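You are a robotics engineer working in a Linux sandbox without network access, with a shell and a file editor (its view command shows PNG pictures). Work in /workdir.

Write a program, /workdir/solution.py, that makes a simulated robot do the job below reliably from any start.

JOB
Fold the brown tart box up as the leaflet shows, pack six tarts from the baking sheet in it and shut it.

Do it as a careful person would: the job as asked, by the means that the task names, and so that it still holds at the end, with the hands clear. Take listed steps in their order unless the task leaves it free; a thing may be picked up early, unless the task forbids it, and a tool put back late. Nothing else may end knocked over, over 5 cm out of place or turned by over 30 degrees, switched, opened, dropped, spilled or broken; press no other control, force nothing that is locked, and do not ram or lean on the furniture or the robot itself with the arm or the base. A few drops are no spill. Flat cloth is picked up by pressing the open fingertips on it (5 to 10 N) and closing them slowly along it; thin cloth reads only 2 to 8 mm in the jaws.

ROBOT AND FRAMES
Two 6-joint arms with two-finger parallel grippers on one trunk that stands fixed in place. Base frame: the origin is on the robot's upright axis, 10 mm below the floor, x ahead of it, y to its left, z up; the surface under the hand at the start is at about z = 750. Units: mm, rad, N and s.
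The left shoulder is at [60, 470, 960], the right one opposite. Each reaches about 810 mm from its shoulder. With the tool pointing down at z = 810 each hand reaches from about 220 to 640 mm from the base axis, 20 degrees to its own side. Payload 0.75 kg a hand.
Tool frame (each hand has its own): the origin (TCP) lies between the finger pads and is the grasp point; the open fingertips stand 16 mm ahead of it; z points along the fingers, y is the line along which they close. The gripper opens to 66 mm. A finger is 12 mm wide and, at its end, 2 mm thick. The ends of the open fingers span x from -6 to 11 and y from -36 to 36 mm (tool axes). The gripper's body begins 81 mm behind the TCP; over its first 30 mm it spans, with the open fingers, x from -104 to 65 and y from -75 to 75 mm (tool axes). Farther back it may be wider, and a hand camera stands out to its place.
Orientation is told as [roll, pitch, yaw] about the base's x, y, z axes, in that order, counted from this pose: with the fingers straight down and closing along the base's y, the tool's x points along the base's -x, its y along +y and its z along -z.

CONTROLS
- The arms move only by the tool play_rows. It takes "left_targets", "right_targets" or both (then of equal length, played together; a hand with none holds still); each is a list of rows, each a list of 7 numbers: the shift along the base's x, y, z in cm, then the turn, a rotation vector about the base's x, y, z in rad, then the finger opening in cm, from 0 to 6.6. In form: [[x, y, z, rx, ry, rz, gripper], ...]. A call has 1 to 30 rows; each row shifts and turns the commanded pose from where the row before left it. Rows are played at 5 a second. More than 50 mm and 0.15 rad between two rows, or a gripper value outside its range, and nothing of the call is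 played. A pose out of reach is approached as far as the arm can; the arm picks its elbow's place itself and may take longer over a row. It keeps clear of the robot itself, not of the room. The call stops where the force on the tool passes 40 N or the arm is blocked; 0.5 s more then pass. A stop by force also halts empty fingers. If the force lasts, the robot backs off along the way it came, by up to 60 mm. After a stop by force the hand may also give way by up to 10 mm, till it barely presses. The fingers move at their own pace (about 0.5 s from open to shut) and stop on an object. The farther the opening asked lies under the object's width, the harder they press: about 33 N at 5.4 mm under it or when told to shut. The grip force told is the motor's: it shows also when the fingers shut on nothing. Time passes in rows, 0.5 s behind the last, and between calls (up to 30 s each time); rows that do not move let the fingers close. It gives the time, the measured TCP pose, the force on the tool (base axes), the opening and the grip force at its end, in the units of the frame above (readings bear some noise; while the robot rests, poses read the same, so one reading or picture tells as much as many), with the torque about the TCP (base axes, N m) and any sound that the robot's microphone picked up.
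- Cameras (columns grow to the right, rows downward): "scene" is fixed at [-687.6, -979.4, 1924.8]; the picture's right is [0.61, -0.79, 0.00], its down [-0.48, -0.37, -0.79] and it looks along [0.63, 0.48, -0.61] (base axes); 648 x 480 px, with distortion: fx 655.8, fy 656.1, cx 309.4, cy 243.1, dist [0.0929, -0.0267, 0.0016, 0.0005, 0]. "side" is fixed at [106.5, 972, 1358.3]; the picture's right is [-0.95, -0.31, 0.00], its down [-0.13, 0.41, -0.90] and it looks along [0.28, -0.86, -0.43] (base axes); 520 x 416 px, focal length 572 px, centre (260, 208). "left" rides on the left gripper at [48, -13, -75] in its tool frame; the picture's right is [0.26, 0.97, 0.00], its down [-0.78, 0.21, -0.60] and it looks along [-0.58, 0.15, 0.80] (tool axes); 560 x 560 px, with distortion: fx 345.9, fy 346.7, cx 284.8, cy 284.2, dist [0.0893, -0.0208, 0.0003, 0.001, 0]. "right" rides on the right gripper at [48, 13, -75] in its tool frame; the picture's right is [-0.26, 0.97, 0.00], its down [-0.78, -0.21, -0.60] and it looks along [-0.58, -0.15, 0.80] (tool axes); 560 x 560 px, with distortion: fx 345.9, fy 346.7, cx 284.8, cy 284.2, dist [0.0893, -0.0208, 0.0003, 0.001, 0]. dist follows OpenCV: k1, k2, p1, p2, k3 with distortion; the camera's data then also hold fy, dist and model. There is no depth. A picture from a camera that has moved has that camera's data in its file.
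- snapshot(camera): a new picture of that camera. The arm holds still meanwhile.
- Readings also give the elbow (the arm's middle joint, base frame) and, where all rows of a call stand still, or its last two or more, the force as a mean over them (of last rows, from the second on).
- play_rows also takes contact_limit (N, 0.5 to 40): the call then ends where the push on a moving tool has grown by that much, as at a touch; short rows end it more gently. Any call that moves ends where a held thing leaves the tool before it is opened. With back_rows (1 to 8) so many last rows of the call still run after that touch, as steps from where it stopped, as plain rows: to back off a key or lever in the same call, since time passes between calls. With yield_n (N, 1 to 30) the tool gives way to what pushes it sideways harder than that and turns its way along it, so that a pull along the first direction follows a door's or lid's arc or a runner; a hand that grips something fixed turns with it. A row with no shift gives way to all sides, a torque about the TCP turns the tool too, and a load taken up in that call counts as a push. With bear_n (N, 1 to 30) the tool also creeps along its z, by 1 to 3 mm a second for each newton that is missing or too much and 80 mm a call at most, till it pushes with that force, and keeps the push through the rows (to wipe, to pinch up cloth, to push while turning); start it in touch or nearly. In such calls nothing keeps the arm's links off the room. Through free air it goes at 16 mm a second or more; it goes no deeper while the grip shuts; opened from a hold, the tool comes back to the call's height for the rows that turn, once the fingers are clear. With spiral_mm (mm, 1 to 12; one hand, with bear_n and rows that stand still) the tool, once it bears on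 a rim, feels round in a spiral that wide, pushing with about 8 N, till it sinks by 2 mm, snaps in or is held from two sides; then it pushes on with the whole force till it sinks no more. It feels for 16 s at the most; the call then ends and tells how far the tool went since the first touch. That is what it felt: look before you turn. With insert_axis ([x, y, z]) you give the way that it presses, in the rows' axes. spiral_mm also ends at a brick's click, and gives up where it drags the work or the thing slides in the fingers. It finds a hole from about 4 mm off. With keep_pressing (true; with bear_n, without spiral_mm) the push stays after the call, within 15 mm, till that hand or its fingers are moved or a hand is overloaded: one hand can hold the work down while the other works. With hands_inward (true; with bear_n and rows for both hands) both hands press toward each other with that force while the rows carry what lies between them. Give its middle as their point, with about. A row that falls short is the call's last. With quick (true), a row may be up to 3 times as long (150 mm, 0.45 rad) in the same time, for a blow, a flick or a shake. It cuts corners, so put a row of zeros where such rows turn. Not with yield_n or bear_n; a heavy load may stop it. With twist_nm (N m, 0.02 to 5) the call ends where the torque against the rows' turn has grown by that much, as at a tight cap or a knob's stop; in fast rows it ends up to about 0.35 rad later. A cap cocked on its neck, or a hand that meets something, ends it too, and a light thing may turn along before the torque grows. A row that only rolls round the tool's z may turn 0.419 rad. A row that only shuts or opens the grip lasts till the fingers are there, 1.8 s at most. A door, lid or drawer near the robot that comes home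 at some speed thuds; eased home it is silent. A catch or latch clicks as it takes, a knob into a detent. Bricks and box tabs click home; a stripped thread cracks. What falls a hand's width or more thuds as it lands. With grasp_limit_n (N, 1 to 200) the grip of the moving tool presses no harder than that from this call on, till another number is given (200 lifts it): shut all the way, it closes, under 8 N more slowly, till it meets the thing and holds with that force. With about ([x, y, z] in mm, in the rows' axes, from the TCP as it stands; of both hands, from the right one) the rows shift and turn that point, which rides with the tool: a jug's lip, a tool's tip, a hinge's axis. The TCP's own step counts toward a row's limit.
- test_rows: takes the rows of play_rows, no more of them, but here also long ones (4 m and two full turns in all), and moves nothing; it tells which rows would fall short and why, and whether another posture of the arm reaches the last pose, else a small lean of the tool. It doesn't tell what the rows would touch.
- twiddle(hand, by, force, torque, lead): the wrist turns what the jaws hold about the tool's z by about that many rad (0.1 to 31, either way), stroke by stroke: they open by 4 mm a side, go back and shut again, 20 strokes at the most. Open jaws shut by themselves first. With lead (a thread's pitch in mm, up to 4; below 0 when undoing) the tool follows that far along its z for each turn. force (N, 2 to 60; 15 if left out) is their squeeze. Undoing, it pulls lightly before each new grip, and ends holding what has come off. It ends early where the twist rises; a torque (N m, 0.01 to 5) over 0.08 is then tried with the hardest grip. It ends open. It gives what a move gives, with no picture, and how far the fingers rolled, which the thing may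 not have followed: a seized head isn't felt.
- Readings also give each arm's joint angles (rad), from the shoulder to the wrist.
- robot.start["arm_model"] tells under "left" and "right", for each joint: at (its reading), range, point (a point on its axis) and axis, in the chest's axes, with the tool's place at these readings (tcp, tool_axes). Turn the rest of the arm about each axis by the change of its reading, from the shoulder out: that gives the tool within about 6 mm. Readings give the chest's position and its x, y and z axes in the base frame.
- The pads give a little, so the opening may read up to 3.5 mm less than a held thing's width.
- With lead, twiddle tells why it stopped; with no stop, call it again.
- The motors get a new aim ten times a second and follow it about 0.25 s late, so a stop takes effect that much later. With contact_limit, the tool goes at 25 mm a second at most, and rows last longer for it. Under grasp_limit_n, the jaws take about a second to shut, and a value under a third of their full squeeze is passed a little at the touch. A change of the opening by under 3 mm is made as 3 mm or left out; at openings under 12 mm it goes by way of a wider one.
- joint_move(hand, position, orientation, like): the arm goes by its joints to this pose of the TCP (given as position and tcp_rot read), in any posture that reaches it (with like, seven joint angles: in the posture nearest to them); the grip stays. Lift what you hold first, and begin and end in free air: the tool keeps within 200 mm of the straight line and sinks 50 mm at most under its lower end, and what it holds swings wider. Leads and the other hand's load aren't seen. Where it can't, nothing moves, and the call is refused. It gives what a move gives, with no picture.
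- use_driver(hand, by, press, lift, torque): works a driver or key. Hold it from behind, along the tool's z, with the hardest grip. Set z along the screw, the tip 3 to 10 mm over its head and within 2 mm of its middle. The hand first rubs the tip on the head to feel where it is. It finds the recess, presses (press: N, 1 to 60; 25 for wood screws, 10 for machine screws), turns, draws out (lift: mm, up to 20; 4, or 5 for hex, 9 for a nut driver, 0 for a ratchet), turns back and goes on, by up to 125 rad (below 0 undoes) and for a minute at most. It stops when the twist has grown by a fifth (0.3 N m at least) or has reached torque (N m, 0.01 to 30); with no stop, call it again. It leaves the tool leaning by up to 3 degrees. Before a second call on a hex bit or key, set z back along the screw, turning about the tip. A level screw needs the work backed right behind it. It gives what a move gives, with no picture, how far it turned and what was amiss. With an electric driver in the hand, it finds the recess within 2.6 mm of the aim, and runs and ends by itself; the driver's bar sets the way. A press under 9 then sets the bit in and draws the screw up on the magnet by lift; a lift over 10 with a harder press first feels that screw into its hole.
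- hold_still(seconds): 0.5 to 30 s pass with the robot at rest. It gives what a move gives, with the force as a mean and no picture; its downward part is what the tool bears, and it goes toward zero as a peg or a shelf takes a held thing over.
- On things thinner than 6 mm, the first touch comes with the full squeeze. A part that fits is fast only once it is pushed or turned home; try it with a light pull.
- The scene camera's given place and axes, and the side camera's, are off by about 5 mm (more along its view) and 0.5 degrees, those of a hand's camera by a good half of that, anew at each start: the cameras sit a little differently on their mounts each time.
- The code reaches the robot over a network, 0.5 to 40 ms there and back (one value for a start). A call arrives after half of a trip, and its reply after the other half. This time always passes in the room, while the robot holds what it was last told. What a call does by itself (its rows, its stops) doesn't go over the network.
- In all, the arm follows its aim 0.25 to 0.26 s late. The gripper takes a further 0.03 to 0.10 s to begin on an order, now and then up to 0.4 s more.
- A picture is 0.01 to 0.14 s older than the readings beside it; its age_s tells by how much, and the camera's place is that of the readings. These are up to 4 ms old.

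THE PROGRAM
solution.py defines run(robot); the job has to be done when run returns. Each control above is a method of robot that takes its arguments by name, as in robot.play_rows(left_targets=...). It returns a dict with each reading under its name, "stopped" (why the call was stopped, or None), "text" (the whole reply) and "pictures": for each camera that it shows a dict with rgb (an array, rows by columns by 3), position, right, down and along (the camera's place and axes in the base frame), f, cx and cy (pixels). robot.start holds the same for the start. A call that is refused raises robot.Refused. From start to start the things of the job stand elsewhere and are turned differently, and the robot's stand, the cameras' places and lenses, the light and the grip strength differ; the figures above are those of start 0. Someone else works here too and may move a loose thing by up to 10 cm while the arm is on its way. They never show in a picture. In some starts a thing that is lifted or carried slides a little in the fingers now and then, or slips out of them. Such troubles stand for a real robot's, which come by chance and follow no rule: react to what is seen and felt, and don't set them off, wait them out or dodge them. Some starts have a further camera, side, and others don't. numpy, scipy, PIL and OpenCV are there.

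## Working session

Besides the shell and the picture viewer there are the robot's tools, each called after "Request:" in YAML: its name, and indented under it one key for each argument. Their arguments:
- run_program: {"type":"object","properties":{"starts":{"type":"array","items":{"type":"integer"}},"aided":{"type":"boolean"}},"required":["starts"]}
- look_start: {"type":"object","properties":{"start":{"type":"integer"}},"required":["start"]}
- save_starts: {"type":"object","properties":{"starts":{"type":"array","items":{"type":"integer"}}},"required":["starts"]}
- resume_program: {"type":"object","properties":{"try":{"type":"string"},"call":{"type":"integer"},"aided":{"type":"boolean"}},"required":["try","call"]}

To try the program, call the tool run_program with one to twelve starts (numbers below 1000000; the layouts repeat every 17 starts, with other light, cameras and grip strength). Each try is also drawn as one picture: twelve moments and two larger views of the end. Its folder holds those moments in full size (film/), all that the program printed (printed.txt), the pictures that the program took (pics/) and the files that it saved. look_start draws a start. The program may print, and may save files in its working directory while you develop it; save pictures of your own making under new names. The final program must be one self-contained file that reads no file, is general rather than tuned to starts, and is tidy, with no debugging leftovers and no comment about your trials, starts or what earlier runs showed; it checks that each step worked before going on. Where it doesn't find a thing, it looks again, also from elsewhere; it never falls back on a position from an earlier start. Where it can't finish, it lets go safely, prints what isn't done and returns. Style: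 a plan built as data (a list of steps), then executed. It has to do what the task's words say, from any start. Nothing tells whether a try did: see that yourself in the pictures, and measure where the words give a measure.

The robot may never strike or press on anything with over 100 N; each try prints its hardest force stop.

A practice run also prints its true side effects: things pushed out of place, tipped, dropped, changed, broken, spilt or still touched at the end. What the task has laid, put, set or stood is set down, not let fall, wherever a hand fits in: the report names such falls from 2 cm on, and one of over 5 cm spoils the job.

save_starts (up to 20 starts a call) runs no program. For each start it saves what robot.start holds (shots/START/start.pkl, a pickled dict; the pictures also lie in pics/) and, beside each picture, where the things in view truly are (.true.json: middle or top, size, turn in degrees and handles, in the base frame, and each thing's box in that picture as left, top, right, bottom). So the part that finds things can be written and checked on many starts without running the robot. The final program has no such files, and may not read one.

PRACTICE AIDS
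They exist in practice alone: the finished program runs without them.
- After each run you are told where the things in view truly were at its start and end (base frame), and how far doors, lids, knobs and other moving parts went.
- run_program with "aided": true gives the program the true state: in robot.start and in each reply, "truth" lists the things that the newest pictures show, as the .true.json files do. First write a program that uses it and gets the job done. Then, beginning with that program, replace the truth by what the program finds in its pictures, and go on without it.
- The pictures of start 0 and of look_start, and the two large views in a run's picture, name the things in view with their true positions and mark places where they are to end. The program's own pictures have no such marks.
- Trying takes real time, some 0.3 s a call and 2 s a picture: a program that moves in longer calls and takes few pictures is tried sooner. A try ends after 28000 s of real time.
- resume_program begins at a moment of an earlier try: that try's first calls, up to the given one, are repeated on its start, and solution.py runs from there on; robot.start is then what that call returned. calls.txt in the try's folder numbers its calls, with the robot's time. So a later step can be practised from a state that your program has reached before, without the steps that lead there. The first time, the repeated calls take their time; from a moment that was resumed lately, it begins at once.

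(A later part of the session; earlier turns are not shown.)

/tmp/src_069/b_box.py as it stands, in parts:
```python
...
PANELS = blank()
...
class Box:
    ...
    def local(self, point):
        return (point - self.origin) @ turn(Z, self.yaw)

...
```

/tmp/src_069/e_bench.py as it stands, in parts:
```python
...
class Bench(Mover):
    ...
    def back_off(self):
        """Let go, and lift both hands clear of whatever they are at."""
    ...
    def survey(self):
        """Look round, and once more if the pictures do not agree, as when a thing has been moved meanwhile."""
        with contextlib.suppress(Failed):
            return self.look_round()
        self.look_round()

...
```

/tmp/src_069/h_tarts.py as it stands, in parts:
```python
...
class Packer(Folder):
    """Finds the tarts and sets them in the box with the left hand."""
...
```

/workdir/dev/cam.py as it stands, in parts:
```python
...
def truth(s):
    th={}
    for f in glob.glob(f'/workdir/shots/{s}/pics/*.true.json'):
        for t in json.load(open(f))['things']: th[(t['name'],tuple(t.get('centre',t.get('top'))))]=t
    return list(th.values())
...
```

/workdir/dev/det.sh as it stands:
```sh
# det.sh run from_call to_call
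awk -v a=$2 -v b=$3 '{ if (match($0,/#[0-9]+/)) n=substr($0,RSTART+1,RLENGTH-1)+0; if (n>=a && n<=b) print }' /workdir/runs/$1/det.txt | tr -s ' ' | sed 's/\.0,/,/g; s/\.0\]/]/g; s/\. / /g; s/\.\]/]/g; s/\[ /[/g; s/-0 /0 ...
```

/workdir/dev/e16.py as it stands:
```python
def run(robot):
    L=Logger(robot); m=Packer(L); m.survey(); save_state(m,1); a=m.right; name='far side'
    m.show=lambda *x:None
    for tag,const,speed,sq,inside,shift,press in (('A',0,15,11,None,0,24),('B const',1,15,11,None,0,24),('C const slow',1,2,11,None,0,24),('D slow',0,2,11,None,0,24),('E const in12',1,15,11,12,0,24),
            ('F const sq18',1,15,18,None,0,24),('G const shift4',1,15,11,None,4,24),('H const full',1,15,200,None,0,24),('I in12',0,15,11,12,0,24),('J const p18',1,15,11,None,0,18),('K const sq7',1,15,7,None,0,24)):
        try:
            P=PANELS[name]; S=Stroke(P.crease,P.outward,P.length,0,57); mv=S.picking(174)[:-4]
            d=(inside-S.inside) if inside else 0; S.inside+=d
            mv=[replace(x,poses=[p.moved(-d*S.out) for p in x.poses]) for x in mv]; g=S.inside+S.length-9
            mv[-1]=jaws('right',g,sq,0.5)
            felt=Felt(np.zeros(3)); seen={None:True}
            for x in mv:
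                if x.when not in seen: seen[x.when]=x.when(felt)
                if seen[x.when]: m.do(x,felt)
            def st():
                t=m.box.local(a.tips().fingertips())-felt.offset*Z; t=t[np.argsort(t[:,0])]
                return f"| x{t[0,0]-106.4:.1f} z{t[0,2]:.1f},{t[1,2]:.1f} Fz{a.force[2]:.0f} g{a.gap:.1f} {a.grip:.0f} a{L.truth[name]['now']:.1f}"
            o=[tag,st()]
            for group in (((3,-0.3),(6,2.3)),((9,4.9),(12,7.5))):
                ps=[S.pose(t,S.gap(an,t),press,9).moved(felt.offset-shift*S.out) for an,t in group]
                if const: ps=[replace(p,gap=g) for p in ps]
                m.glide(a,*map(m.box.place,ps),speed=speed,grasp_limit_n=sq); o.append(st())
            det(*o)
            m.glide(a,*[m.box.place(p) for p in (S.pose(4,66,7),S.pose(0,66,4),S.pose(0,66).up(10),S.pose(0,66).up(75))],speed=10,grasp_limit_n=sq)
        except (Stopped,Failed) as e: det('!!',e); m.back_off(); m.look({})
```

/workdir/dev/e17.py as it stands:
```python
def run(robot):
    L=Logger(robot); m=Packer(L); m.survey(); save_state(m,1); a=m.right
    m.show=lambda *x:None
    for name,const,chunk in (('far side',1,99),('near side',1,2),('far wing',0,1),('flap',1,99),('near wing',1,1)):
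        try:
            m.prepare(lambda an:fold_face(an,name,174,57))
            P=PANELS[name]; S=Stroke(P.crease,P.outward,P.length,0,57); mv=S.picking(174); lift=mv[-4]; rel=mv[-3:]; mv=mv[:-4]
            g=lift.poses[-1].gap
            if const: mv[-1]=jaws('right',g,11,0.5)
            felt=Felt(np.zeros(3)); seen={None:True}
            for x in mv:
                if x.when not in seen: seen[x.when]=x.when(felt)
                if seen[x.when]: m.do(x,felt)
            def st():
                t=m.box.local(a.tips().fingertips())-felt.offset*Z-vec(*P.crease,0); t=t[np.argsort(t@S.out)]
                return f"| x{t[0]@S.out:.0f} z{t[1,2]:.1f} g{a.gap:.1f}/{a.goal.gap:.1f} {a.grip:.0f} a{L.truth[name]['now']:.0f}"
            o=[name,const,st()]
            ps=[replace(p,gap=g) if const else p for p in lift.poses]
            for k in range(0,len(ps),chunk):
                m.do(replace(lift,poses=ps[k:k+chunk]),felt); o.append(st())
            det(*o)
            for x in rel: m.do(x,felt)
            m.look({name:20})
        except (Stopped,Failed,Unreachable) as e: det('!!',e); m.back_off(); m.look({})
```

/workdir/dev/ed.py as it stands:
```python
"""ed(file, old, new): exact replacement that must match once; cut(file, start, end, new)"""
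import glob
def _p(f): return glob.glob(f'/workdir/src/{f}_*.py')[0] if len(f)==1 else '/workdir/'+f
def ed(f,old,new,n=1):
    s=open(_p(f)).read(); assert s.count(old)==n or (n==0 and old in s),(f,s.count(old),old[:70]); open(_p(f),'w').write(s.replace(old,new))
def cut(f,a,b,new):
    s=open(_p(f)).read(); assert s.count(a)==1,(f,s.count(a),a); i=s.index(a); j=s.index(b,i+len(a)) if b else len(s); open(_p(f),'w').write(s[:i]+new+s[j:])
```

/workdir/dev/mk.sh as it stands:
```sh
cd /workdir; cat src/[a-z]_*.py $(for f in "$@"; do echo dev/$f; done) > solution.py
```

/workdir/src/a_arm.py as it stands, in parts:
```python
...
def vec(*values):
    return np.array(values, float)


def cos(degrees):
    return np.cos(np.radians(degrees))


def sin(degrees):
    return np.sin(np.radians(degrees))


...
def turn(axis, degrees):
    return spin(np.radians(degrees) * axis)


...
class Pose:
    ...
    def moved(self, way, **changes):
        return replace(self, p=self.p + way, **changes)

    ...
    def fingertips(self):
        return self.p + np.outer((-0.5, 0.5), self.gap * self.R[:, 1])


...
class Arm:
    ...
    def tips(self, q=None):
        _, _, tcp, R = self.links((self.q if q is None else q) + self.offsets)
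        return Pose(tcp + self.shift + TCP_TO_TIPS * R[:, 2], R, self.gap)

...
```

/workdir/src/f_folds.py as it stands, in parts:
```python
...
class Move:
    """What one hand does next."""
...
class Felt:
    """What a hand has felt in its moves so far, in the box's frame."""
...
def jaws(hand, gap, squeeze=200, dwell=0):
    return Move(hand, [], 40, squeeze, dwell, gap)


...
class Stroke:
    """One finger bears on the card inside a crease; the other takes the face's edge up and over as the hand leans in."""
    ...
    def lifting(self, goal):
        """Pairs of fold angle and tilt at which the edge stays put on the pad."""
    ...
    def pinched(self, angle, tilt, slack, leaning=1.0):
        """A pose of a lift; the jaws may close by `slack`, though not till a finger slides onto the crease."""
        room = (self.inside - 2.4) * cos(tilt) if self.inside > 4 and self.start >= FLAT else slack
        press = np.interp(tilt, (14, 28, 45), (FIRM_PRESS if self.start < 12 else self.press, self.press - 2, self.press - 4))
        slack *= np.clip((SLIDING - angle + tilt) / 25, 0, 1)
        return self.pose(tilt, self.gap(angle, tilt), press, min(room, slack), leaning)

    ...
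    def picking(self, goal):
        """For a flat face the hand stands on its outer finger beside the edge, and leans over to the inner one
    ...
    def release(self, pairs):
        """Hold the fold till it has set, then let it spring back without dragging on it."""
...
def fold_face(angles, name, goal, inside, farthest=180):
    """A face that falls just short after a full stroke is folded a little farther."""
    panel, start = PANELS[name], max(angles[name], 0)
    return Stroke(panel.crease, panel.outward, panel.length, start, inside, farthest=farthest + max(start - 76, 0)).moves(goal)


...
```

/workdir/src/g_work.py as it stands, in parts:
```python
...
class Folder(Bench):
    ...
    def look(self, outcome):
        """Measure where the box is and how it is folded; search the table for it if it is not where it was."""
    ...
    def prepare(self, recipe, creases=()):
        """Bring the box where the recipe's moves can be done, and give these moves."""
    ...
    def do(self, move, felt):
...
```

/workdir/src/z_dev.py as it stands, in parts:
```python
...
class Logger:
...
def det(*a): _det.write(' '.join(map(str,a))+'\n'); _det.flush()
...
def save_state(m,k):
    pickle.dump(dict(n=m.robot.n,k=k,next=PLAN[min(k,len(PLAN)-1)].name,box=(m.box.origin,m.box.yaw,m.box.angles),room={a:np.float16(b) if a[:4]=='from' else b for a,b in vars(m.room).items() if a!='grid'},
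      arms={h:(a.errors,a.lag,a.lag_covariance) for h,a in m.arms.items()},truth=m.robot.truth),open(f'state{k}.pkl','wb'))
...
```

Request:
run_program:
  starts: [24,31]
  aided: true

```text
start 24: the program ran to its end; ended at 557 s after 326 calls; force stops 0; side effects: none; picture: runs/073_start24/film.png
truly, at the start (base frame, mm): brown tart box middle [359.0, -227.0, 742.0], turned -173.0 degrees; tart middle [471.0, 154.0, 755.0], turned -17.0 degrees; brown tart box inside top [359.0, -229.0, 743.0], turned -173.0 degrees; tart middle [420.0, 87.0, 755.0], turned -91.0 degrees; tart middle [453.0, 274.0, 755.0], turned 20.0 degrees; tart middle [402.0, 207.0, 755.0], turned -54.0 degrees; tart middle [350.0, 140.0, 755.0], turned -128.0 degrees; tart middle [523.0, 220.0, 755.0], turned 57.0 degrees; brown tart box wall top middle [343.0, -92.0, 742.0], turned to -0.0 degrees (shut 90.0, open 0.0); brown tart box inner wall middle [340.0, -64.0, 742.0], turned to -0.0 degrees (shut 90.0, open 0.0); brown tart box front wall middle [347.0, -121.0, 742.0], turned to -0.0 degrees (shut 90.0, open 0.0); baking sheet middle [436.0, 180.0, 745.0], turned -38.0 degrees; brown tart box right front ear middle [216.0, -136.0, 742.0], turned to -0.0 degrees (shut 90.0, open 0.0); brown tart box left front ear middle [478.0, -105.0, 742.0], turned to -0.0 degrees (shut 90.0, open 0.0); brown tart box right side middle [228.0, -243.0, 742.0], turned to 0.0 degrees (shut 90.0, open 0.0); brown tart box left side middle [491.0, -212.0, 742.0], turned to 0.0 degrees (shut 90.0, open 0.0)
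truly, at the end (base frame, mm): brown tart box middle [377.0, -429.0, 742.0], turned -172.0 degrees; tart middle [472.0, 158.0, 755.0], turned -18.0 degrees; brown tart box inside top [377.0, -431.0, 743.0], turned -172.0 degrees; tart middle [420.0, 93.0, 755.0], turned -92.0 degrees; tart middle [456.0, 279.0, 755.0], turned 19.0 degrees; tart middle [403.0, 213.0, 755.0], turned -55.0 degrees; tart middle [351.0, 147.0, 755.0], turned -129.0 degrees; tart middle [525.0, 224.0, 755.0], turned 56.0 degrees; brown tart box left side middle [508.0, -410.0, 742.0], turned to 0.1 degrees (shut 90.0, open 0.0); tart box leaflet middle [659.0, -320.0, 873.0], turned -85.0 degrees; brown tart box left front ear middle [493.0, -304.0, 742.0], turned to 0.0 degrees (shut 90.0, open 0.0); brown tart box front wall middle [362.0, -323.0, 742.0], turned to -0.0 degrees (shut 90.0, open 0.0); brown tart box wall top middle [358.0, -294.0, 742.0], turned to 0.1 degrees (shut 90.0, open 0.0); brown tart box inner wall middle [354.0, -266.0, 742.0], turned to 0.1 degrees (shut 90.0, open 0.0); brown tart box left back ear middle [523.0, -516.0, 742.0], turned to 0.0 degrees (shut 90.0, open 0.0); brown tart box back wall middle [392.0, -535.0, 742.0], turned to -0.0 degrees (shut 90.0, open 0.0)
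truly, parts that move: brown tart box wall top turns from 90 (shut) to 0 (open) degrees: -0 at the start, -0 to 0.1 on the way, 0.1 at the end; brown tart box inner wall turns from 90 (shut) to 0 (open) degrees: -0 at the start, -0 to 0.1 on the way, 0.1 at the end; brown tart box front wall turns from 90 (shut) to 0 (open) degrees: -0 at the start, -0 to 0.2 on the way, -0 at the end; brown tart box right front ear turns from 90 (shut) to 0 (open) degrees: -0 at the start, -0 to -0 on the way, 0 at the end; brown tart box left front ear turns from 90 (shut) to 0 (open) degrees: -0 at the start, -0 to -0 on the way, 0 at the end; brown tart box right side turns from 90 (shut) to 0 (open) degrees: 0 at the start, 0 to 47 on the way, 19.7 at the end; brown tart box left side turns from 90 (shut) to 0 (open) degrees: 0 at the start, 0 to 0.1 on the way, 0.1 at the end; brown tart box right back ear turns from 90 (shut) to 0 (open) degrees: 0 at the start, 0 to 0 on the way, 0 at the end

start 31: the program ran to its end; ended at 626 s after 335 calls; force stops 0; side effects: none; picture: runs/073_start31/film.png
truly, at the start (base frame, mm): brown tart box middle [276.0, -85.0, 744.0], turned 166.0 degrees; tart middle [488.0, 234.0, 758.0], turned -17.0 degrees; brown tart box inside top [276.0, -87.0, 746.0], turned 166.0 degrees; tart middle [372.0, 255.0, 758.0], turned 20.0 degrees; tart middle [423.0, 186.0, 758.0], turned -54.0 degrees; tart middle [322.0, 324.0, 758.0], turned 94.0 degrees; tart middle [438.0, 303.0, 758.0], turned 57.0 degrees; tart middle [387.0, 372.0, 758.0], turned 131.0 degrees; brown tart box front wall middle [302.0, 19.0, 744.0], turned to -0.0 degrees (shut 90.0, open 0.0); brown tart box wall top middle [309.0, 47.0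, 744.0], turned to -0.0 degrees (shut 90.0, open 0.0); brown tart box inner wall middle [316.0, 74.0, 744.0], turned to -0.0 degrees (shut 90.0, open 0.0); brown tart box left front ear middle [431.0, -13.0, 744.0], turned to -0.0 degrees (shut 90.0, open 0.0); brown tart box left side middle [405.0, -117.0, 744.0], turned to 0.0 degrees (shut 90.0, open 0.0); baking sheet middle [405.0, 279.0, 748.0], turned 36.0 degrees; brown tart box back wall middle [250.0, -189.0, 744.0], turned to -0.0 degrees (shut 90.0, open 0.0); brown tart box left back ear middle [379.0, -221.0, 744.0], turned to 0.0 degrees (shut 90.0, open 0.0)
truly, at the end (base frame, mm): brown tart box middle [440.0, -474.0, 744.0], turned 151.0 degrees; tart middle [488.0, 234.0, 758.0], turned -17.0 degrees; brown tart box inside top [439.0, -475.0, 746.0], turned 151.0 degrees; tart middle [372.0, 255.0, 758.0], turned 20.0 degrees; tart middle [423.0, 186.0, 758.0], turned -54.0 degrees; tart middle [322.0, 324.0, 758.0], turned 94.0 degrees; tart middle [438.0, 303.0, 758.0], turned 57.0 degrees; tart middle [387.0, 372.0, 758.0], turned 131.0 degrees; brown tart box right front ear middle [377.0, -316.0, 744.0], turned to 0.1 degrees (shut 90.0, open 0.0); brown tart box wall top middle [506.0, -355.0, 744.0], turned to 0.0 degrees (shut 90.0, open 0.0); brown tart box inner wall middle [520.0, -330.0, 744.0], turned to 0.0 degrees (shut 90.0, open 0.0); brown tart box front wall middle [492.0, -380.0, 744.0], turned to -0.0 degrees (shut 90.0, open 0.0); brown tart box right side middle [325.0, -410.0, 744.0], turned to 0.0 degrees (shut 90.0, open 0.0); baking sheet middle [405.0, 279.0, 748.0], turned 36.0 degrees; brown tart box left front ear middle [608.0, -444.0, 744.0], turned to 0.0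 degrees (shut 90.0, open 0.0); brown tart box right back ear middle [273.0, -503.0, 744.0], turned to 0.0 degrees (shut 90.0, open 0.0)
truly, parts that move: brown tart box front wall turns from 90 (shut) to 0 (open) degrees: -0 at the start, -0 to 0.2 on the way, -0 at the end; brown tart box wall top turns from 90 (shut) to 0 (open) degrees: -0 at the start, -0 to -0 on the way, 0 at the end; brown tart box inner wall turns from 90 (shut) to 0 (open) degrees: -0 at the start, -0 to -0 on the way, 0 at the end; brown tart box left front ear turns from 90 (shut) to 0 (open) degrees: -0 at the start, -0 to 0.1 on the way, 0 at the end; brown tart box left side turns from 90 (shut) to 0 (open) degrees: 0 at the start, 0 to 0.1 on the way, 0.1 at the end; brown tart box back wall turns from 90 (shut) to 0 (open) degrees: -0 at the start, -0.1 to -0 on the way, 0 at the end; brown tart box left back ear turns from 90 (shut) to 0 (open) degrees: 0 at the start, 0 to 0.1 on the way, 0.1 at the end; brown tart box lid turns from 90 (shut) to 0 (open) degrees: -0 at the start, -0 to -0 on the way, 0 at the end
```

```bash
cd /workdir; for d in runs/073*; do grep -v '^ *#\|glance\|place' $d/det.txt | cut -c1-400; done
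```

```text
survey [ 362.1 -225.7  740.4] 6.5 [14, 10] [3.9 4.1 4.3 5.1]
far side 1 | x-7 z0.1 g58.5/45.3 9 a0 | x-9 z33.2 g44.5/45.3 0 a0
near side 1 | x-6 z0.8 g57.1/45.3 10 a0 | x-6 z5.2 g56.8/45.3 12 a5 | x-6 z14.7 g56.4/45.3 10 a16 | x-6 z24.2 g55.4/45.3 11 a27 | x-5 z32.8 g53.4/45.3 9 a39 | x-1 z38.7 g49.3/45.3 8 a47
!! there is no room for the hands
flap 1 | x-13 z0.8 g55.8/39.3 9 a0 | x-14 z28.9 g38.8/39.3 0 a0
near wing 1 | x-10 z0.9 g53.7/39.6 10 a0 | x-10 z2.0 g53.7/39.6 10 a2 | x-11 z4.3 g53.4/39.6 12 a5 | x-11 z8.1 g53.4/39.6 11 a10 | x-11 z12.1 g53.0/39.6 10 a15 | x-11 z12.2 g38.4/39.6 0 a0 | x-11 z14.8 g37.4/39.6 0 a0 | x-11 z17.6 g37.1/39.6 0 a0 | x-11 z20.2 g37.1/39.6 0 a0 | x-11 z22.5 g36.4/39.6 0 a0 | x-11 z25.0 g36.0/39.6 0 a0 | x-11 z27.3 g35.4/39.6 0 a0
survey [277.8 -84.3 742.1] -13.9 [12, 12] [3.2 3.3 3.6 3.7]
far side 1 | x-7 z0.6 g58.9/45.3 9 a0 | x-11 z31.3 g42.6/45.3 0 a0
  !! back off: Stopped('the hand is held up')
near side 1 | x-11 z1.0 g60.8/45.3 8 a0 | x-11 z4.8 g60.4/45.3 10 a4 | x-11 z10.2 g46.0/45.3 0 a0 | x-11 z17.0 g45.6/45.3 0 a0 | x-11 z23.9 g45.2/45.3 0 a0 | x-11 z30.6 g44.8/45.3 0 a0
far wing 0 | x-10 z0.0 g53.2/46.3 9 a0 | x-10 z1.9 g53.2/46.3 9 a3 | x-10 z4.4 g52.8/46.2 9 a6 | x-10 z7.9 g52.8/46.0 9 a11 | x-10 z12.2 g52.4/45.6 9 a16 | x-10 z16.5 g52.1/45.1 9 a22 | x-11 z19.8 g51.7/44.4 9 a27 | x-11 z19.5 g41.4/43.6 0 a8 | x-11 z22.7 g41.4/42.8 0 a8 | x-11 z25.5 g41.0/41.8 0 a8 | x-12 z28.2 g41.0/40.7 0 a8 | x-12 z31.1 g40.7/39.6 0 a8
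flap 1 | x-11 z0.7 g53.6/39.3 9 a0 | x-14 z28.8 g38.8/39.3 0 a1
!! there is no room for the hands
```

```bash
cd /workdir/dev; python3 - <<'EOF'
from ed import *
ed('dev/e17.py',"for name,const,chunk in (('far side',1,99),('near side',1,2),('far wing',0,1),('flap',1,99),('near wing',1,1)):","for name,const,chunk,sq in (('far side',1,2,19),('near side',1,2,19),('flap',1,2,19),('near wing',1,2,24),('far wing',1,2,16)):")
ed('dev/e17.py',"S=Stroke(P.crease,P.outward,P.length,0,57); mv=S.picking(174); lift=mv[-4];","S=Stroke(P.crease,P.outward,P.length,0,57,steepest=37,press=25); mv=S.picking(174); lift=replace(mv[-4],squeeze=sq);")
ed('dev/e17.py',"jaws('right',g,11,0.5)","jaws('right',g,sq,0.5)")
ed('dev/e17.py',"g{a.gap:.1f}/{a.goal.gap:.1f} {a.grip:.0f}","g{a.gap:.0f} {a.grip:.0f} F{a.force[2]:.0f}")
ed('dev/e17.py',"o=[name,const,st()]","o=[name,sq,st()]")
ed('dev/e17.py',"    m.show=lambda *x:None\n","")
EOF
sh mk.sh e17.py; grep -B4 -A2 'held up' ../runs/073_start31/det.txt | cut -c1-150;  grep place ../runs/073_start24/det.txt
```

```text
far side 1 | x-7 z0.6 g58.9/45.3 9 a0 | x-11 z31.3 g42.6/45.3 0 a0
#116 look [274. -82.] -15 259/264 off [1. 3.] -0 FS=1(0)
  place -72 -> 12 [400. -90.] -15 True
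  glance [-1.  -0.7] 0.2 42/42 off [-0.  2.] 0
  !! back off: Stopped('the hand is held up')
#129 look [383. -71.] -16 300/300 off [1. 2.] 1
  place 5 -> 13 [400. -90.] -16 True
  place 2 -> 24 [ 340. -222.] 6 True
  place -41 -> 4 [ 400. -270.] 6 True
  place -2 -> 4 [ 400. -300.] 6 True
  place 5 -> 8 [ 400.3 -294.9] 6 False
  place -1001 -> -8 [ 280. -108.] 6 True
  place -1001 -> -8 [ 280. -108.] 8 True
  place -9 -> -6 [ 277.9 -103.4] 7 True
  place 0 -> 23 [ 340. -198.] 7 True
  place -51 -> 17 [ 388. -432.] 8 True
  place 6 -> 19 [ 380. -432.] 8 True
```

Request:
run_program:
  starts: [24,31,32]
  aided: true

```text
start 24: the program ran to its end; ended at 582 s after 328 calls; force stops 0; side effects: none; picture: runs/074_start24/film.png
truly, at the start (base frame, mm): brown tart box middle [359.0, -227.0, 742.0], turned -173.0 degrees; tart middle [471.0, 154.0, 755.0], turned -17.0 degrees; brown tart box inside top [359.0, -229.0, 743.0], turned -173.0 degrees; tart middle [420.0, 87.0, 755.0], turned -91.0 degrees; tart middle [453.0, 274.0, 755.0], turned 20.0 degrees; tart middle [402.0, 207.0, 755.0], turned -54.0 degrees; tart middle [350.0, 140.0, 755.0], turned -128.0 degrees; tart middle [523.0, 220.0, 755.0], turned 57.0 degrees; brown tart box wall top middle [343.0, -92.0, 742.0], turned to -0.0 degrees (shut 90.0, open 0.0); brown tart box inner wall middle [340.0, -64.0, 742.0], turned to -0.0 degrees (shut 90.0, open 0.0); brown tart box front wall middle [347.0, -121.0, 742.0], turned to -0.0 degrees (shut 90.0, open 0.0); baking sheet middle [436.0, 180.0, 745.0], turned -38.0 degrees; brown tart box right front ear middle [216.0, -136.0, 742.0], turned to -0.0 degrees (shut 90.0, open 0.0); brown tart box left front ear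 middle [478.0, -105.0, 742.0], turned to -0.0 degrees (shut 90.0, open 0.0); brown tart box right side middle [228.0, -243.0, 742.0], turned to 0.0 degrees (shut 90.0, open 0.0); brown tart box left side middle [491.0, -212.0, 742.0], turned to 0.0 degrees (shut 90.0, open 0.0)
truly, at the end (base frame, mm): brown tart box middle [285.0, -122.0, 742.0], turned -177.0 degrees; tart middle [472.0, 157.0, 755.0], turned -17.0 degrees; brown tart box inside top [286.0, -123.0, 743.0], turned -177.0 degrees; tart middle [419.0, 91.0, 755.0], turned -91.0 degrees; tart middle [455.0, 278.0, 755.0], turned 20.0 degrees; tart middle [402.0, 212.0, 755.0], turned -54.0 degrees; tart middle [350.0, 145.0, 755.0], turned -128.0 degrees; tart middle [524.0, 223.0, 755.0], turned 57.0 degrees; brown tart box front wall middle [279.0, -14.0, 742.0], turned to 0.3 degrees (shut 90.0, open 0.0); brown tart box back wall middle [292.0, -229.0, 742.0], turned to 0.0 degrees (shut 90.0, open 0.0); brown tart box left side middle [417.0, -114.0, 742.0], turned to 0.1 degrees (shut 90.0, open 0.0); brown tart box right side middle [154.0, -129.0, 743.0], turned to 2.8 degrees (shut 90.0, open 0.0); brown tart box wall top middle [278.0, 14.0, 742.0], turned to 0.1 degrees (shut 90.0, open 0.0); brown tart box inner wall middle [276.0, 43.0, 742.0], turned to 0.1 degrees (shut 90.0, open 0.0); brown tart box left front ear middle [411.0, -7.0, 742.0], turned to 0.0 degrees (shut 90.0, open 0.0); brown tart box right front ear middle [147.0, -22.0, 743.0], turned to 0.0 degrees (shut 90.0, open 0.0)
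truly, parts that move: brown tart box wall top turns from 90 (shut) to 0 (open) degrees: -0 at the start, -0 to 0.1 on the way, 0.1 at the end; brown tart box inner wall turns from 90 (shut) to 0 (open) degrees: -0 at the start, -0 to 0.1 on the way, 0.1 at the end; brown tart box front wall turns from 90 (shut) to 0 (open) degrees: -0 at the start, -0 to 0.4 on the way, 0.3 at the end; brown tart box right front ear turns from 90 (shut) to 0 (open) degrees: -0 at the start, -0 to -0 on the way, 0 at the end; brown tart box left front ear turns from 90 (shut) to 0 (open) degrees: -0 at the start, -0 to -0 on the way, 0 at the end; brown tart box right side turns from 90 (shut) to 0 (open) degrees: 0 at the start, 0 to 15.8 on the way, 2.8 at the end; brown tart box left side turns from 90 (shut) to 0 (open) degrees: 0 at the start, 0 to 5.2 on the way, 0.1 at the end; brown tart box right back ear turns from 90 (shut) to 0 (open) degrees: 0 at the start, 0 to 0.1 on the way, 0.1 at the end

start 31: the program crashed; ended at 174 s after 92 calls; force stops 0; side effects: none; picture: runs/074_start31/film.png
truly, at the start (base frame, mm): brown tart box middle [276.0, -85.0, 744.0], turned 166.0 degrees; tart middle [488.0, 234.0, 758.0], turned -17.0 degrees; brown tart box inside top [276.0, -87.0, 746.0], turned 166.0 degrees; tart middle [372.0, 255.0, 758.0], turned 20.0 degrees; tart middle [423.0, 186.0, 758.0], turned -54.0 degrees; tart middle [322.0, 324.0, 758.0], turned 94.0 degrees; tart middle [438.0, 303.0, 758.0], turned 57.0 degrees; tart middle [387.0, 372.0, 758.0], turned 131.0 degrees; brown tart box front wall middle [302.0, 19.0, 744.0], turned to -0.0 degrees (shut 90.0, open 0.0); brown tart box wall top middle [309.0, 47.0, 744.0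], turned to -0.0 degrees (shut 90.0, open 0.0); brown tart box inner wall middle [316.0, 74.0, 744.0], turned to -0.0 degrees (shut 90.0, open 0.0); brown tart box left front ear middle [431.0, -13.0, 744.0], turned to -0.0 degrees (shut 90.0, open 0.0); brown tart box left side middle [405.0, -117.0, 744.0], turned to 0.0 degrees (shut 90.0, open 0.0); baking sheet middle [405.0, 279.0, 748.0], turned 36.0 degrees; brown tart box back wall middle [250.0, -189.0, 744.0], turned to -0.0 degrees (shut 90.0, open 0.0); brown tart box left back ear middle [379.0, -221.0, 744.0], turned to 0.0 degrees (shut 90.0, open 0.0)
truly, at the end (base frame, mm): brown tart box middle [276.0, -85.0, 744.0], turned 166.0 degrees; tart middle [488.0, 234.0, 758.0], turned -17.0 degrees; brown tart box inside top [276.0, -87.0, 746.0], turned 166.0 degrees; tart middle [372.0, 255.0, 758.0], turned 20.0 degrees; tart middle [423.0, 186.0, 758.0], turned -54.0 degrees; tart middle [322.0, 324.0, 758.0], turned 94.0 degrees; tart middle [438.0, 303.0, 758.0], turned 57.0 degrees; tart middle [387.0, 372.0, 758.0], turned 131.0 degrees; brown tart box left side middle [405.0, -117.0, 744.0], turned to 0.0 degrees (shut 90.0, open 0.0); brown tart box left back ear middle [379.0, -221.0, 744.0], turned to 0.0 degrees (shut 90.0, open 0.0); brown tart box left front ear middle [431.0, -13.0, 744.0], turned to -0.0 degrees (shut 90.0, open 0.0); brown tart box wall top middle [309.0, 47.0, 744.0], turned to -0.0 degrees (shut 90.0, open 0.0); brown tart box front wall middle [302.0, 19.0, 744.0], turned to -0.0 degrees (shut 90.0, open 0.0); brown tart box inner wall middle [316.0, 74.0, 744.0], turned to -0.0 degrees (shut 90.0, open 0.0); brown tart box right front ear middle [174.0, 51.0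, 744.0], turned to -0.0 degrees (shut 90.0, open 0.0); brown tart box back wall middle [250.0, -189.0, 744.0], turned to -0.0 degrees (shut 90.0, open 0.0)
truly, parts that move: brown tart box front wall turns from 90 (shut) to 0 (open) degrees: -0 at the start, -0 to -0 on the way, -0 at the end; brown tart box wall top turns from 90 (shut) to 0 (open) degrees: -0 at the start, -0 to -0 on the way, -0 at the end; brown tart box inner wall turns from 90 (shut) to 0 (open) degrees: -0 at the start, -0 to -0 on the way, -0 at the end; brown tart box left front ear turns from 90 (shut) to 0 (open) degrees: -0 at the start, -0 to -0 on the way, -0 at the end; brown tart box left side turns from 90 (shut) to 0 (open) degrees: 0 at the start, 0 to 0 on the way, 0 at the end; brown tart box back wall turns from 90 (shut) to 0 (open) degrees: -0 at the start, -0 to -0 on the way, -0 at the end; brown tart box left back ear turns from 90 (shut) to 0 (open) degrees: 0 at the start, 0 to 0 on the way, 0 at the end; brown tart box lid turns from 90 (shut) to 0 (open) degrees: -0 at the start, -0 to -0 on the way, -0 at the end
Traceback (most recent call last):
  File "solution.py", line 1904, in run
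    if seen[x.when]: m.do(x,felt)
                     ~~~~^^^^^^^^
  File "solution.py", line 1505, in do
    self.show(arm, move, felt)  # DEV
    ~~~~~~~~~^^^^^^^^^^^^^^^^^
  File "solution.py", line 1855, in _show
    n=s.number; t=a.tips(); R=turn(Z,s.box.yaw)
      ^^^^^^^^
AttributeError: 'Packer' object has no attribute 'number'

start 32: the program crashed; ended at 174 s after 92 calls; force stops 0; side effects: none; picture: runs/074_start32/film.png
truly, at the start (base frame, mm): brown tart box middle [346.0, -71.0, 735.0], turned 162.0 degrees; tart middle [367.0, 355.0, 749.0], turned 88.0 degrees; brown tart box inside top [346.0, -73.0, 737.0], turned 162.0 degrees; tart middle [274.0, 240.0, 749.0], turned -124.0 degrees; tart middle [426.0, 307.0, 749.0], turned 51.0 degrees; tart middle [333.0, 192.0, 749.0], turned -161.0 degrees; tart middle [320.0, 298.0, 749.0], turned 162.0 degrees; tart middle [380.0, 250.0, 749.0], turned 125.0 degrees; brown tart box right front ear middle [254.0, 72.0, 735.0], turned to -0.0 degrees (shut 90.0, open 0.0); brown tart box right side middle [220.0, -30.0, 735.0], turned to 0.0 degrees (shut 90.0, open 0.0); brown tart box front wall middle [379.0, 31.0, 735.0], turned to -0.0 degrees (shut 90.0, open 0.0); brown tart box wall top middle [388.0, 59.0, 735.0], turned to -0.0 degrees (shut 90.0, open 0.0); brown tart box inner wall middle [397.0, 86.0, 735.0], turned to -0.0 degrees (shut 90.0, open 0.0); brown tart box right back ear middle [188.0, -132.0, 735.0], turned to 0.0 degrees (shut 90.0, open 0.0); brown tart box back wall middle [313.0, -173.0, 735.0], turned to -0.0 degrees (shut 90.0, open 0.0); brown tart box left front ear middle [505.0, -9.0, 735.0], turned to -0.0 degrees (shut 90.0, open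 0.0)
truly, at the end (base frame, mm): brown tart box middle [346.0, -71.0, 735.0], turned 162.0 degrees; tart middle [367.0, 355.0, 749.0], turned 88.0 degrees; brown tart box inside top [346.0, -73.0, 737.0], turned 162.0 degrees; tart middle [274.0, 240.0, 749.0], turned -124.0 degrees; tart middle [426.0, 307.0, 749.0], turned 51.0 degrees; tart middle [333.0, 192.0, 749.0], turned -161.0 degrees; tart middle [320.0, 298.0, 749.0], turned 162.0 degrees; tart middle [380.0, 250.0, 749.0], turned 125.0 degrees; brown tart box left side middle [472.0, -112.0, 735.0], turned to 0.0 degrees (shut 90.0, open 0.0); brown tart box left back ear middle [439.0, -213.0, 735.0], turned to 0.0 degrees (shut 90.0, open 0.0); brown tart box left front ear middle [505.0, -9.0, 735.0], turned to -0.0 degrees (shut 90.0, open 0.0); brown tart box back wall middle [313.0, -173.0, 735.0], turned to -0.0 degrees (shut 90.0, open 0.0); brown tart box front wall middle [379.0, 31.0, 735.0], turned to -0.0 degrees (shut 90.0, open 0.0); brown tart box wall top middle [388.0, 59.0, 735.0], turned to -0.0 degrees (shut 90.0, open 0.0); tart box leaflet middle [691.0, -65.0, 867.0], turned -66.0 degrees; brown tart box left lid wing middle [397.0, -311.0, 735.0], turned to 0.0 degrees (shut 90.0, open 0.0)
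truly, parts that move: brown tart box right front ear turns from 90 (shut) to 0 (open) degrees: -0 at the start, -0 to -0 on the way, -0 at the end; brown tart box right side turns from 90 (shut) to 0 (open) degrees: 0 at the start, 0 to 0 on the way, 0 at the end; brown tart box front wall turns from 90 (shut) to 0 (open) degrees: -0 at the start, -0 to -0 on the way, -0 at the end; brown tart box wall top turns from 90 (shut) to 0 (open) degrees: -0 at the start, -0 to -0 on the way, -0 at the end; brown tart box inner wall turns from 90 (shut) to 0 (open) degrees: -0 at the start, -0 to -0 on the way, -0 at the end; brown tart box right back ear turns from 90 (shut) to 0 (open) degrees: 0 at the start, 0 to 0 on the way, 0 at the end; brown tart box back wall turns from 90 (shut) to 0 (open) degrees: -0 at the start, -0 to -0 on the way, -0 at the end; brown tart box left front ear turns from 90 (shut) to 0 (open) degrees: -0 at the start, -0 to -0 on the way, -0 at the end
Traceback (most recent call last):
  File "solution.py", line 1904, in run
    if seen[x.when]: m.do(x,felt)
                     ~~~~^^^^^^^^
  File "solution.py", line 1505, in do
    self.show(arm, move, felt)  # DEV
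    ~~~~~~~~~^^^^^^^^^^^^^^^^^
  File "solution.py", line 1855, in _show
    n=s.number; t=a.tips(); R=turn(Z,s.box.yaw)
      ^^^^^^^^
AttributeError: 'Packer' object has no attribute 'number'
```

```bash
cd /workdir; for d in runs/074*; do grep -v '^ *#\|glance\|place' $d/det.txt | cut -c1-400; done
```

```text
survey [ 362.1 -226.   740.1] 6.5 [14, 10] [4.5 4.7 4.8 5.6]
far side 19 | x-8 z0.2 g59 19 F27 a0 | x-8 z4.8 g58 18 F23 a5 | x-8 z11.6 g45 0 F25 a0 | x-8 z18.8 g44 0 F21 a0 | x-8 z25.9 g43 0 F23 a0
near side 19 | x-5 z0.2 g56 17 F21 a0 | x-6 z4.9 g56 17 F23 a5 | x-6 z13.9 g56 15 F28 a16 | x-5 z19.3 g44 0 F23 a2 | x-5 z25.5 g43 0 F24 a2
flap 19 | x-13 z0.2 g56 19 F27 a0 | x-13 z4.2 g56 19 F22 a6 | x-13 z12.0 g55 17 F25 a16 | x-15 z19.5 g54 15 F25 a26 | x-14 z21.4 g42 0 F27 a8 | x-15 z24.3 g42 0 F28 a8
near wing 24 | x-5 z0.7 g47 14 F24 a1 | x-5 z3.4 g47 14 F30 a5 | x-6 z10.4 g47 13 F26 a14 | x-8 z14.8 g39 0 F22 a3 | x-8 z19.8 g37 0 F25 a3 | x-8 z22.2 g37 0 F28 a3
  !! back off: Stopped('the hand is held up')
!! there is no room for the hands
survey [277.8 -84.4 742.3] -14.0 [13, 12] [3.2 3.2 3.5 3.8]
survey [347.  -69.9 733.6] -17.6 [13, 12] [4.6 4.9 5.1 5.8]
```

```bash
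cd /workdir/dev; cat > e17.py <<'EOF'

def run(robot):
    L=Logger(robot); m=Packer(L); m.survey(); save_state(m,1); a=m.right; m.number=0
    for name,sq,yaw,inside,step in (('far side',11,0,8,1.5),('near side',11,0,12.5,1.5),('flap',11,14,12,1.5),('near wing',7,0,19,1.5)):
        try:
            m.prepare(lambda an:fold_face(an,name,174,57))
            P=PANELS[name]; S=Stroke(P.crease,P.outward,P.length,0,57,steepest=37,press=25)
            ax=S.axes; S.axes=lambda t:ax(t)@turn(Z,yaw)
            mv=S.picking(174); mv=mv[:-4]; d=inside-S.inside; S.inside=inside
            mv=[replace(x,poses=[p.moved(-d*S.out) for p in x.poses]) for x in mv]
            pairs=np.array(S.lifting(174)); g=S.inside+S.length-14
            mv[-1]=jaws('right',g,sq,0.5)
            felt=Felt(np.zeros(3)); seen={None:True}
            for x in mv:
                if x.when not in seen: seen[x.when]=x.when(felt)
                if seen[x.when]: m.do(x,felt)
            def st():
                t=m.box.local(a.tips().fingertips())-felt.offset*Z-vec(*P.crease,0); t=t[np.argsort(t@S.out)]; an=L.truth[name]['now']
                F=a.force@turn(Z,m.box.yaw); tilt=np.degrees(np.arcsin((t[1,2]-t[0,2])/a.gap))
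                return f"\n~a{an:.1f} t{tilt:.1f} h{(t[1,2]-1.5-P.length*sin(an))/cos(an)+1.5:.1f} g{a.gap:.1f} {a.grip:.0f} F{F@S.out:.0f},{F[2]:.0f}"
            o=['~',name,sq,yaw,inside,st()]
            for an in np.r_[6,np.arange(9,38,step)]:
                m.do(Move('right',[replace(S.pinched(an,np.interp(an,*pairs.T),9),gap=g)],15,sq),felt); o.append(st())
                if a.grip<2: break
            det(*o)
            for x in S.release([(an,np.interp(an,*pairs.T))]): m.do(x,felt)
            m.look({name:20})
        except (Stopped,Failed,Unreachable) as e: det('~!!',e); m.back_off(); m.look({})
EOF
sh mk.sh e17.py; grep -B7 -A1 'held up' ../runs/074_start24/det.txt | cut -c1-120; sh det.sh 071_start27 205 222 | sed 's/ z \[[^]]*\]//; s/ [FN][FB]E=[^ ]*//g; s/ box=.*//' | cut -c1-100
```

```text
#308 look [ 304. -156.] 3 262/271 off [3. 1.] -0
  place -17 -> -3 [ 272. -108.] 3 True
   #309 r0 [63. -1. 71.] e [ 3. -1. -2.] z [70.4 70.6] F [-3. -2.  1.] g 66/66 0 
  glance [ 0.5 -0.1] -0.0 36/36 off [4. 1.] -0
   #312 r1 [64. -0.  6.] e [ 4. -0.  0.] z [6.1 6.1] F [1. 2. 2.] g 66/66 0 
   #313 r2 [64. -0.  3.] e [ 4. -0. -0.] z [2.5 2.7] F [-4. -3. 17.] g 65/66 0 
   #314 r3 [46. 44.  3.] e [ 21. -14.  -0.] z [2.7 3. ] F [  1. -11.  15.] g 64/66 0 box=(286,-122,3)
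  !! back off: Stopped('the hand is held up')
#321 look [ 288. -121.] 3 272/294 off [3. 1.] 0
#207 look [300 -105] 28 360/390 off [-3 2] 0 FS=75(73)
 #209 r0 [93 1 92] e [-1 1 -1] F [14 6 -2] g 66/66 0 
 glance [-0.5 2.1] 0.0 82/98 off [-3 4] -0
 #212 r1 [93 0 22] e [-1 0 -3] F [2 1 3] g 66/66 0 
 #213 r2 [84 0 3] e [1 0 2] F [1 -1 16] g 65/66 0 O [0 0 1.9]
 #214 r3 [84 0 3] e [1 0 0] F [13 4 16] g 66/66 1 
 #215 r4 [82 0 10] e [0 0 -1] F [14 3 20] g 65/65 0 FS=86
 #216 r5 [79 -1 17] e [0 -1 -1] F [13 5 20] g 64/64 0 FS=98
 #217 r6 [73 -1 20] e [-1 -1 -2] F [6 2 21] g 56/58 0 FS=112
 #218 r7 [69 -1 18] e [-1 -1 -2] F [6 2 20] g 46/48 0 FS=125
 #219 r8 [67 -1 17] e [0 -1 -1] F [7 2 21] g 40/41 0 FS=134
 #220 r9 [65 -1 15] e [0 -1 0] F [-2 -5 22] g 34/34 3 FS=142
 #221 r10 [64 -1 14] e [1 -1 0] F [-2 -5 22] g 32/30 5 FS=147
```

Request:
run_program:
  starts: [31]
  aided: true

```text
start 31: the program ran to its end; ended at 543 s after 301 calls; force stops 0; side effects: none; picture: runs/075_start31/film.png
truly, at the start (base frame, mm): brown tart box middle [276.0, -85.0, 744.0], turned 166.0 degrees; tart middle [488.0, 234.0, 758.0], turned -17.0 degrees; brown tart box inside top [276.0, -87.0, 746.0], turned 166.0 degrees; tart middle [372.0, 255.0, 758.0], turned 20.0 degrees; tart middle [423.0, 186.0, 758.0], turned -54.0 degrees; tart middle [322.0, 324.0, 758.0], turned 94.0 degrees; tart middle [438.0, 303.0, 758.0], turned 57.0 degrees; tart middle [387.0, 372.0, 758.0], turned 131.0 degrees; brown tart box front wall middle [302.0, 19.0, 744.0], turned to -0.0 degrees (shut 90.0, open 0.0); brown tart box wall top middle [309.0, 47.0, 744.0], turned to -0.0 degrees (shut 90.0, open 0.0); brown tart box inner wall middle [316.0, 74.0,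 744.0], turned to -0.0 degrees (shut 90.0, open 0.0); brown tart box left front ear middle [431.0, -13.0, 744.0], turned to -0.0 degrees (shut 90.0, open 0.0); brown tart box left side middle [405.0, -117.0, 744.0], turned to 0.0 degrees (shut 90.0, open 0.0); baking sheet middle [405.0, 279.0, 748.0], turned 36.0 degrees; brown tart box back wall middle [250.0, -189.0, 744.0], turned to -0.0 degrees (shut 90.0, open 0.0); brown tart box left back ear middle [379.0, -221.0, 744.0], turned to 0.0 degrees (shut 90.0, open 0.0)
truly, at the end (base frame, mm): brown tart box middle [419.0, -174.0, 744.0], turned 158.0 degrees; tart middle [488.0, 234.0, 758.0], turned -17.0 degrees; brown tart box inside top [418.0, -176.0, 746.0], turned 158.0 degrees; tart middle [372.0, 255.0, 758.0], turned 20.0 degrees; tart middle [423.0, 186.0, 758.0], turned -54.0 degrees; tart middle [322.0, 324.0, 758.0], turned 94.0 degrees; tart middle [438.0, 303.0, 758.0], turned 57.0 degrees; tart middle [387.0, 372.0, 758.0], turned 131.0 degrees; brown tart box front wall middle [458.0, -75.0, 744.0], turned to 0.0 degrees (shut 90.0, open 0.0); brown tart box back wall middle [379.0, -274.0, 744.0], turned to 0.0 degrees (shut 90.0, open 0.0); brown tart box left side middle [541.0, -223.0, 744.0], turned to 0.0 degrees (shut 90.0, open 0.0); brown tart box right side middle [296.0, -125.0, 744.0], turned to 0.1 degrees (shut 90.0, open 0.0); brown tart box wall top middle [469.0, -48.0, 744.0], turned to 0.0 degrees (shut 90.0, open 0.0); brown tart box inner wall middle [480.0, -22.0, 744.0], turned to -0.0 degrees (shut 90.0, open 0.0); brown tart box left front ear middle [581.0, -124.0, 744.0], turned to 0.0 degrees (shut 90.0, open 0.0); brown tart box left back ear middle [502.0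, -322.0, 744.0], turned to 0.1 degrees (shut 90.0, open 0.0)
truly, parts that move: brown tart box front wall turns from 90 (shut) to 0 (open) degrees: -0 at the start, -0 to 0.2 on the way, 0 at the end; brown tart box wall top turns from 90 (shut) to 0 (open) degrees: -0 at the start, -0 to -0 on the way, 0 at the end; brown tart box inner wall turns from 90 (shut) to 0 (open) degrees: -0 at the start, -0 to -0 on the way, -0 at the end; brown tart box left front ear turns from 90 (shut) to 0 (open) degrees: -0 at the start, -0 to 0.1 on the way, 0 at the end; brown tart box left side turns from 90 (shut) to 0 (open) degrees: 0 at the start, 0 to 11.4 on the way, 0 at the end; brown tart box back wall turns from 90 (shut) to 0 (open) degrees: -0 at the start, -0.1 to -0 on the way, 0 at the end; brown tart box left back ear turns from 90 (shut) to 0 (open) degrees: 0 at the start, 0 to 0.1 on the way, 0.1 at the end; brown tart box lid turns from 90 (shut) to 0 (open) degrees: -0 at the start, -0 to -0 on the way, -0 at the end
```

```bash
cd /workdir; for d in runs/075*; do grep '^~' $d/det.txt | cut -c2-100; done
```

```text
 far side 11 0 8 
a0.0 t-2.1 h0.3 g58.1 10 F5,25 
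a4.5 t1.7 h0.8 g58.1 9 F10,23 
a6.9 t3.8 h0.9 g58.1 8 F10,24 
a8.3 t5.0 h0.9 g57.8 9 F10,24 
a9.7 t6.2 h0.7 g57.8 10 F12,22 
a10.6 t7.1 h0.9 g57.8 9 F11,25 
a11.4 t8.1 h1.1 g57.4 9 F11,25 
a0.0 t9.0 h10.1 g44.1 0 F7,29
 near side 11 0 12.5 
a0.5 t-1.4 h0.2 g65.4 10 F4,24 
a4.0 t1.1 h0.1 g65.4 9 F5,26 
a6.1 t2.9 h0.4 g65.0 9 F7,24 
a7.5 t4.0 h0.1 g65.0 10 F7,23 
a8.1 t4.5 h-0.2 g65.0 9 F7,28 
a9.5 t5.6 h0.4 g65.0 9 F8,24 
a10.2 t6.2 h0.3 g65.0 9 F7,25 
a0.0 t7.2 h9.0 g52.1 0 F7,24
 flap 11 14 12 
a0.1 t-1.7 h0.9 g59.7 9 F3,23 
a4.5 t1.4 h0.9 g59.3 10 F8,21 
a7.2 t3.3 h1.1 g59.3 9 F9,24 
a8.7 t4.3 h1.0 g59.3 9 F10,22 
a10.2 t5.4 h1.2 g59.3 8 F10,22 
a12.0 t6.7 h1.1 g58.9 10 F9,26 
a12.8 t7.5 h1.4 g58.9 9 F8,26 
a0.1 t8.3 h9.7 g44.5 0 F-1,18
!! there is no room for the hands
```

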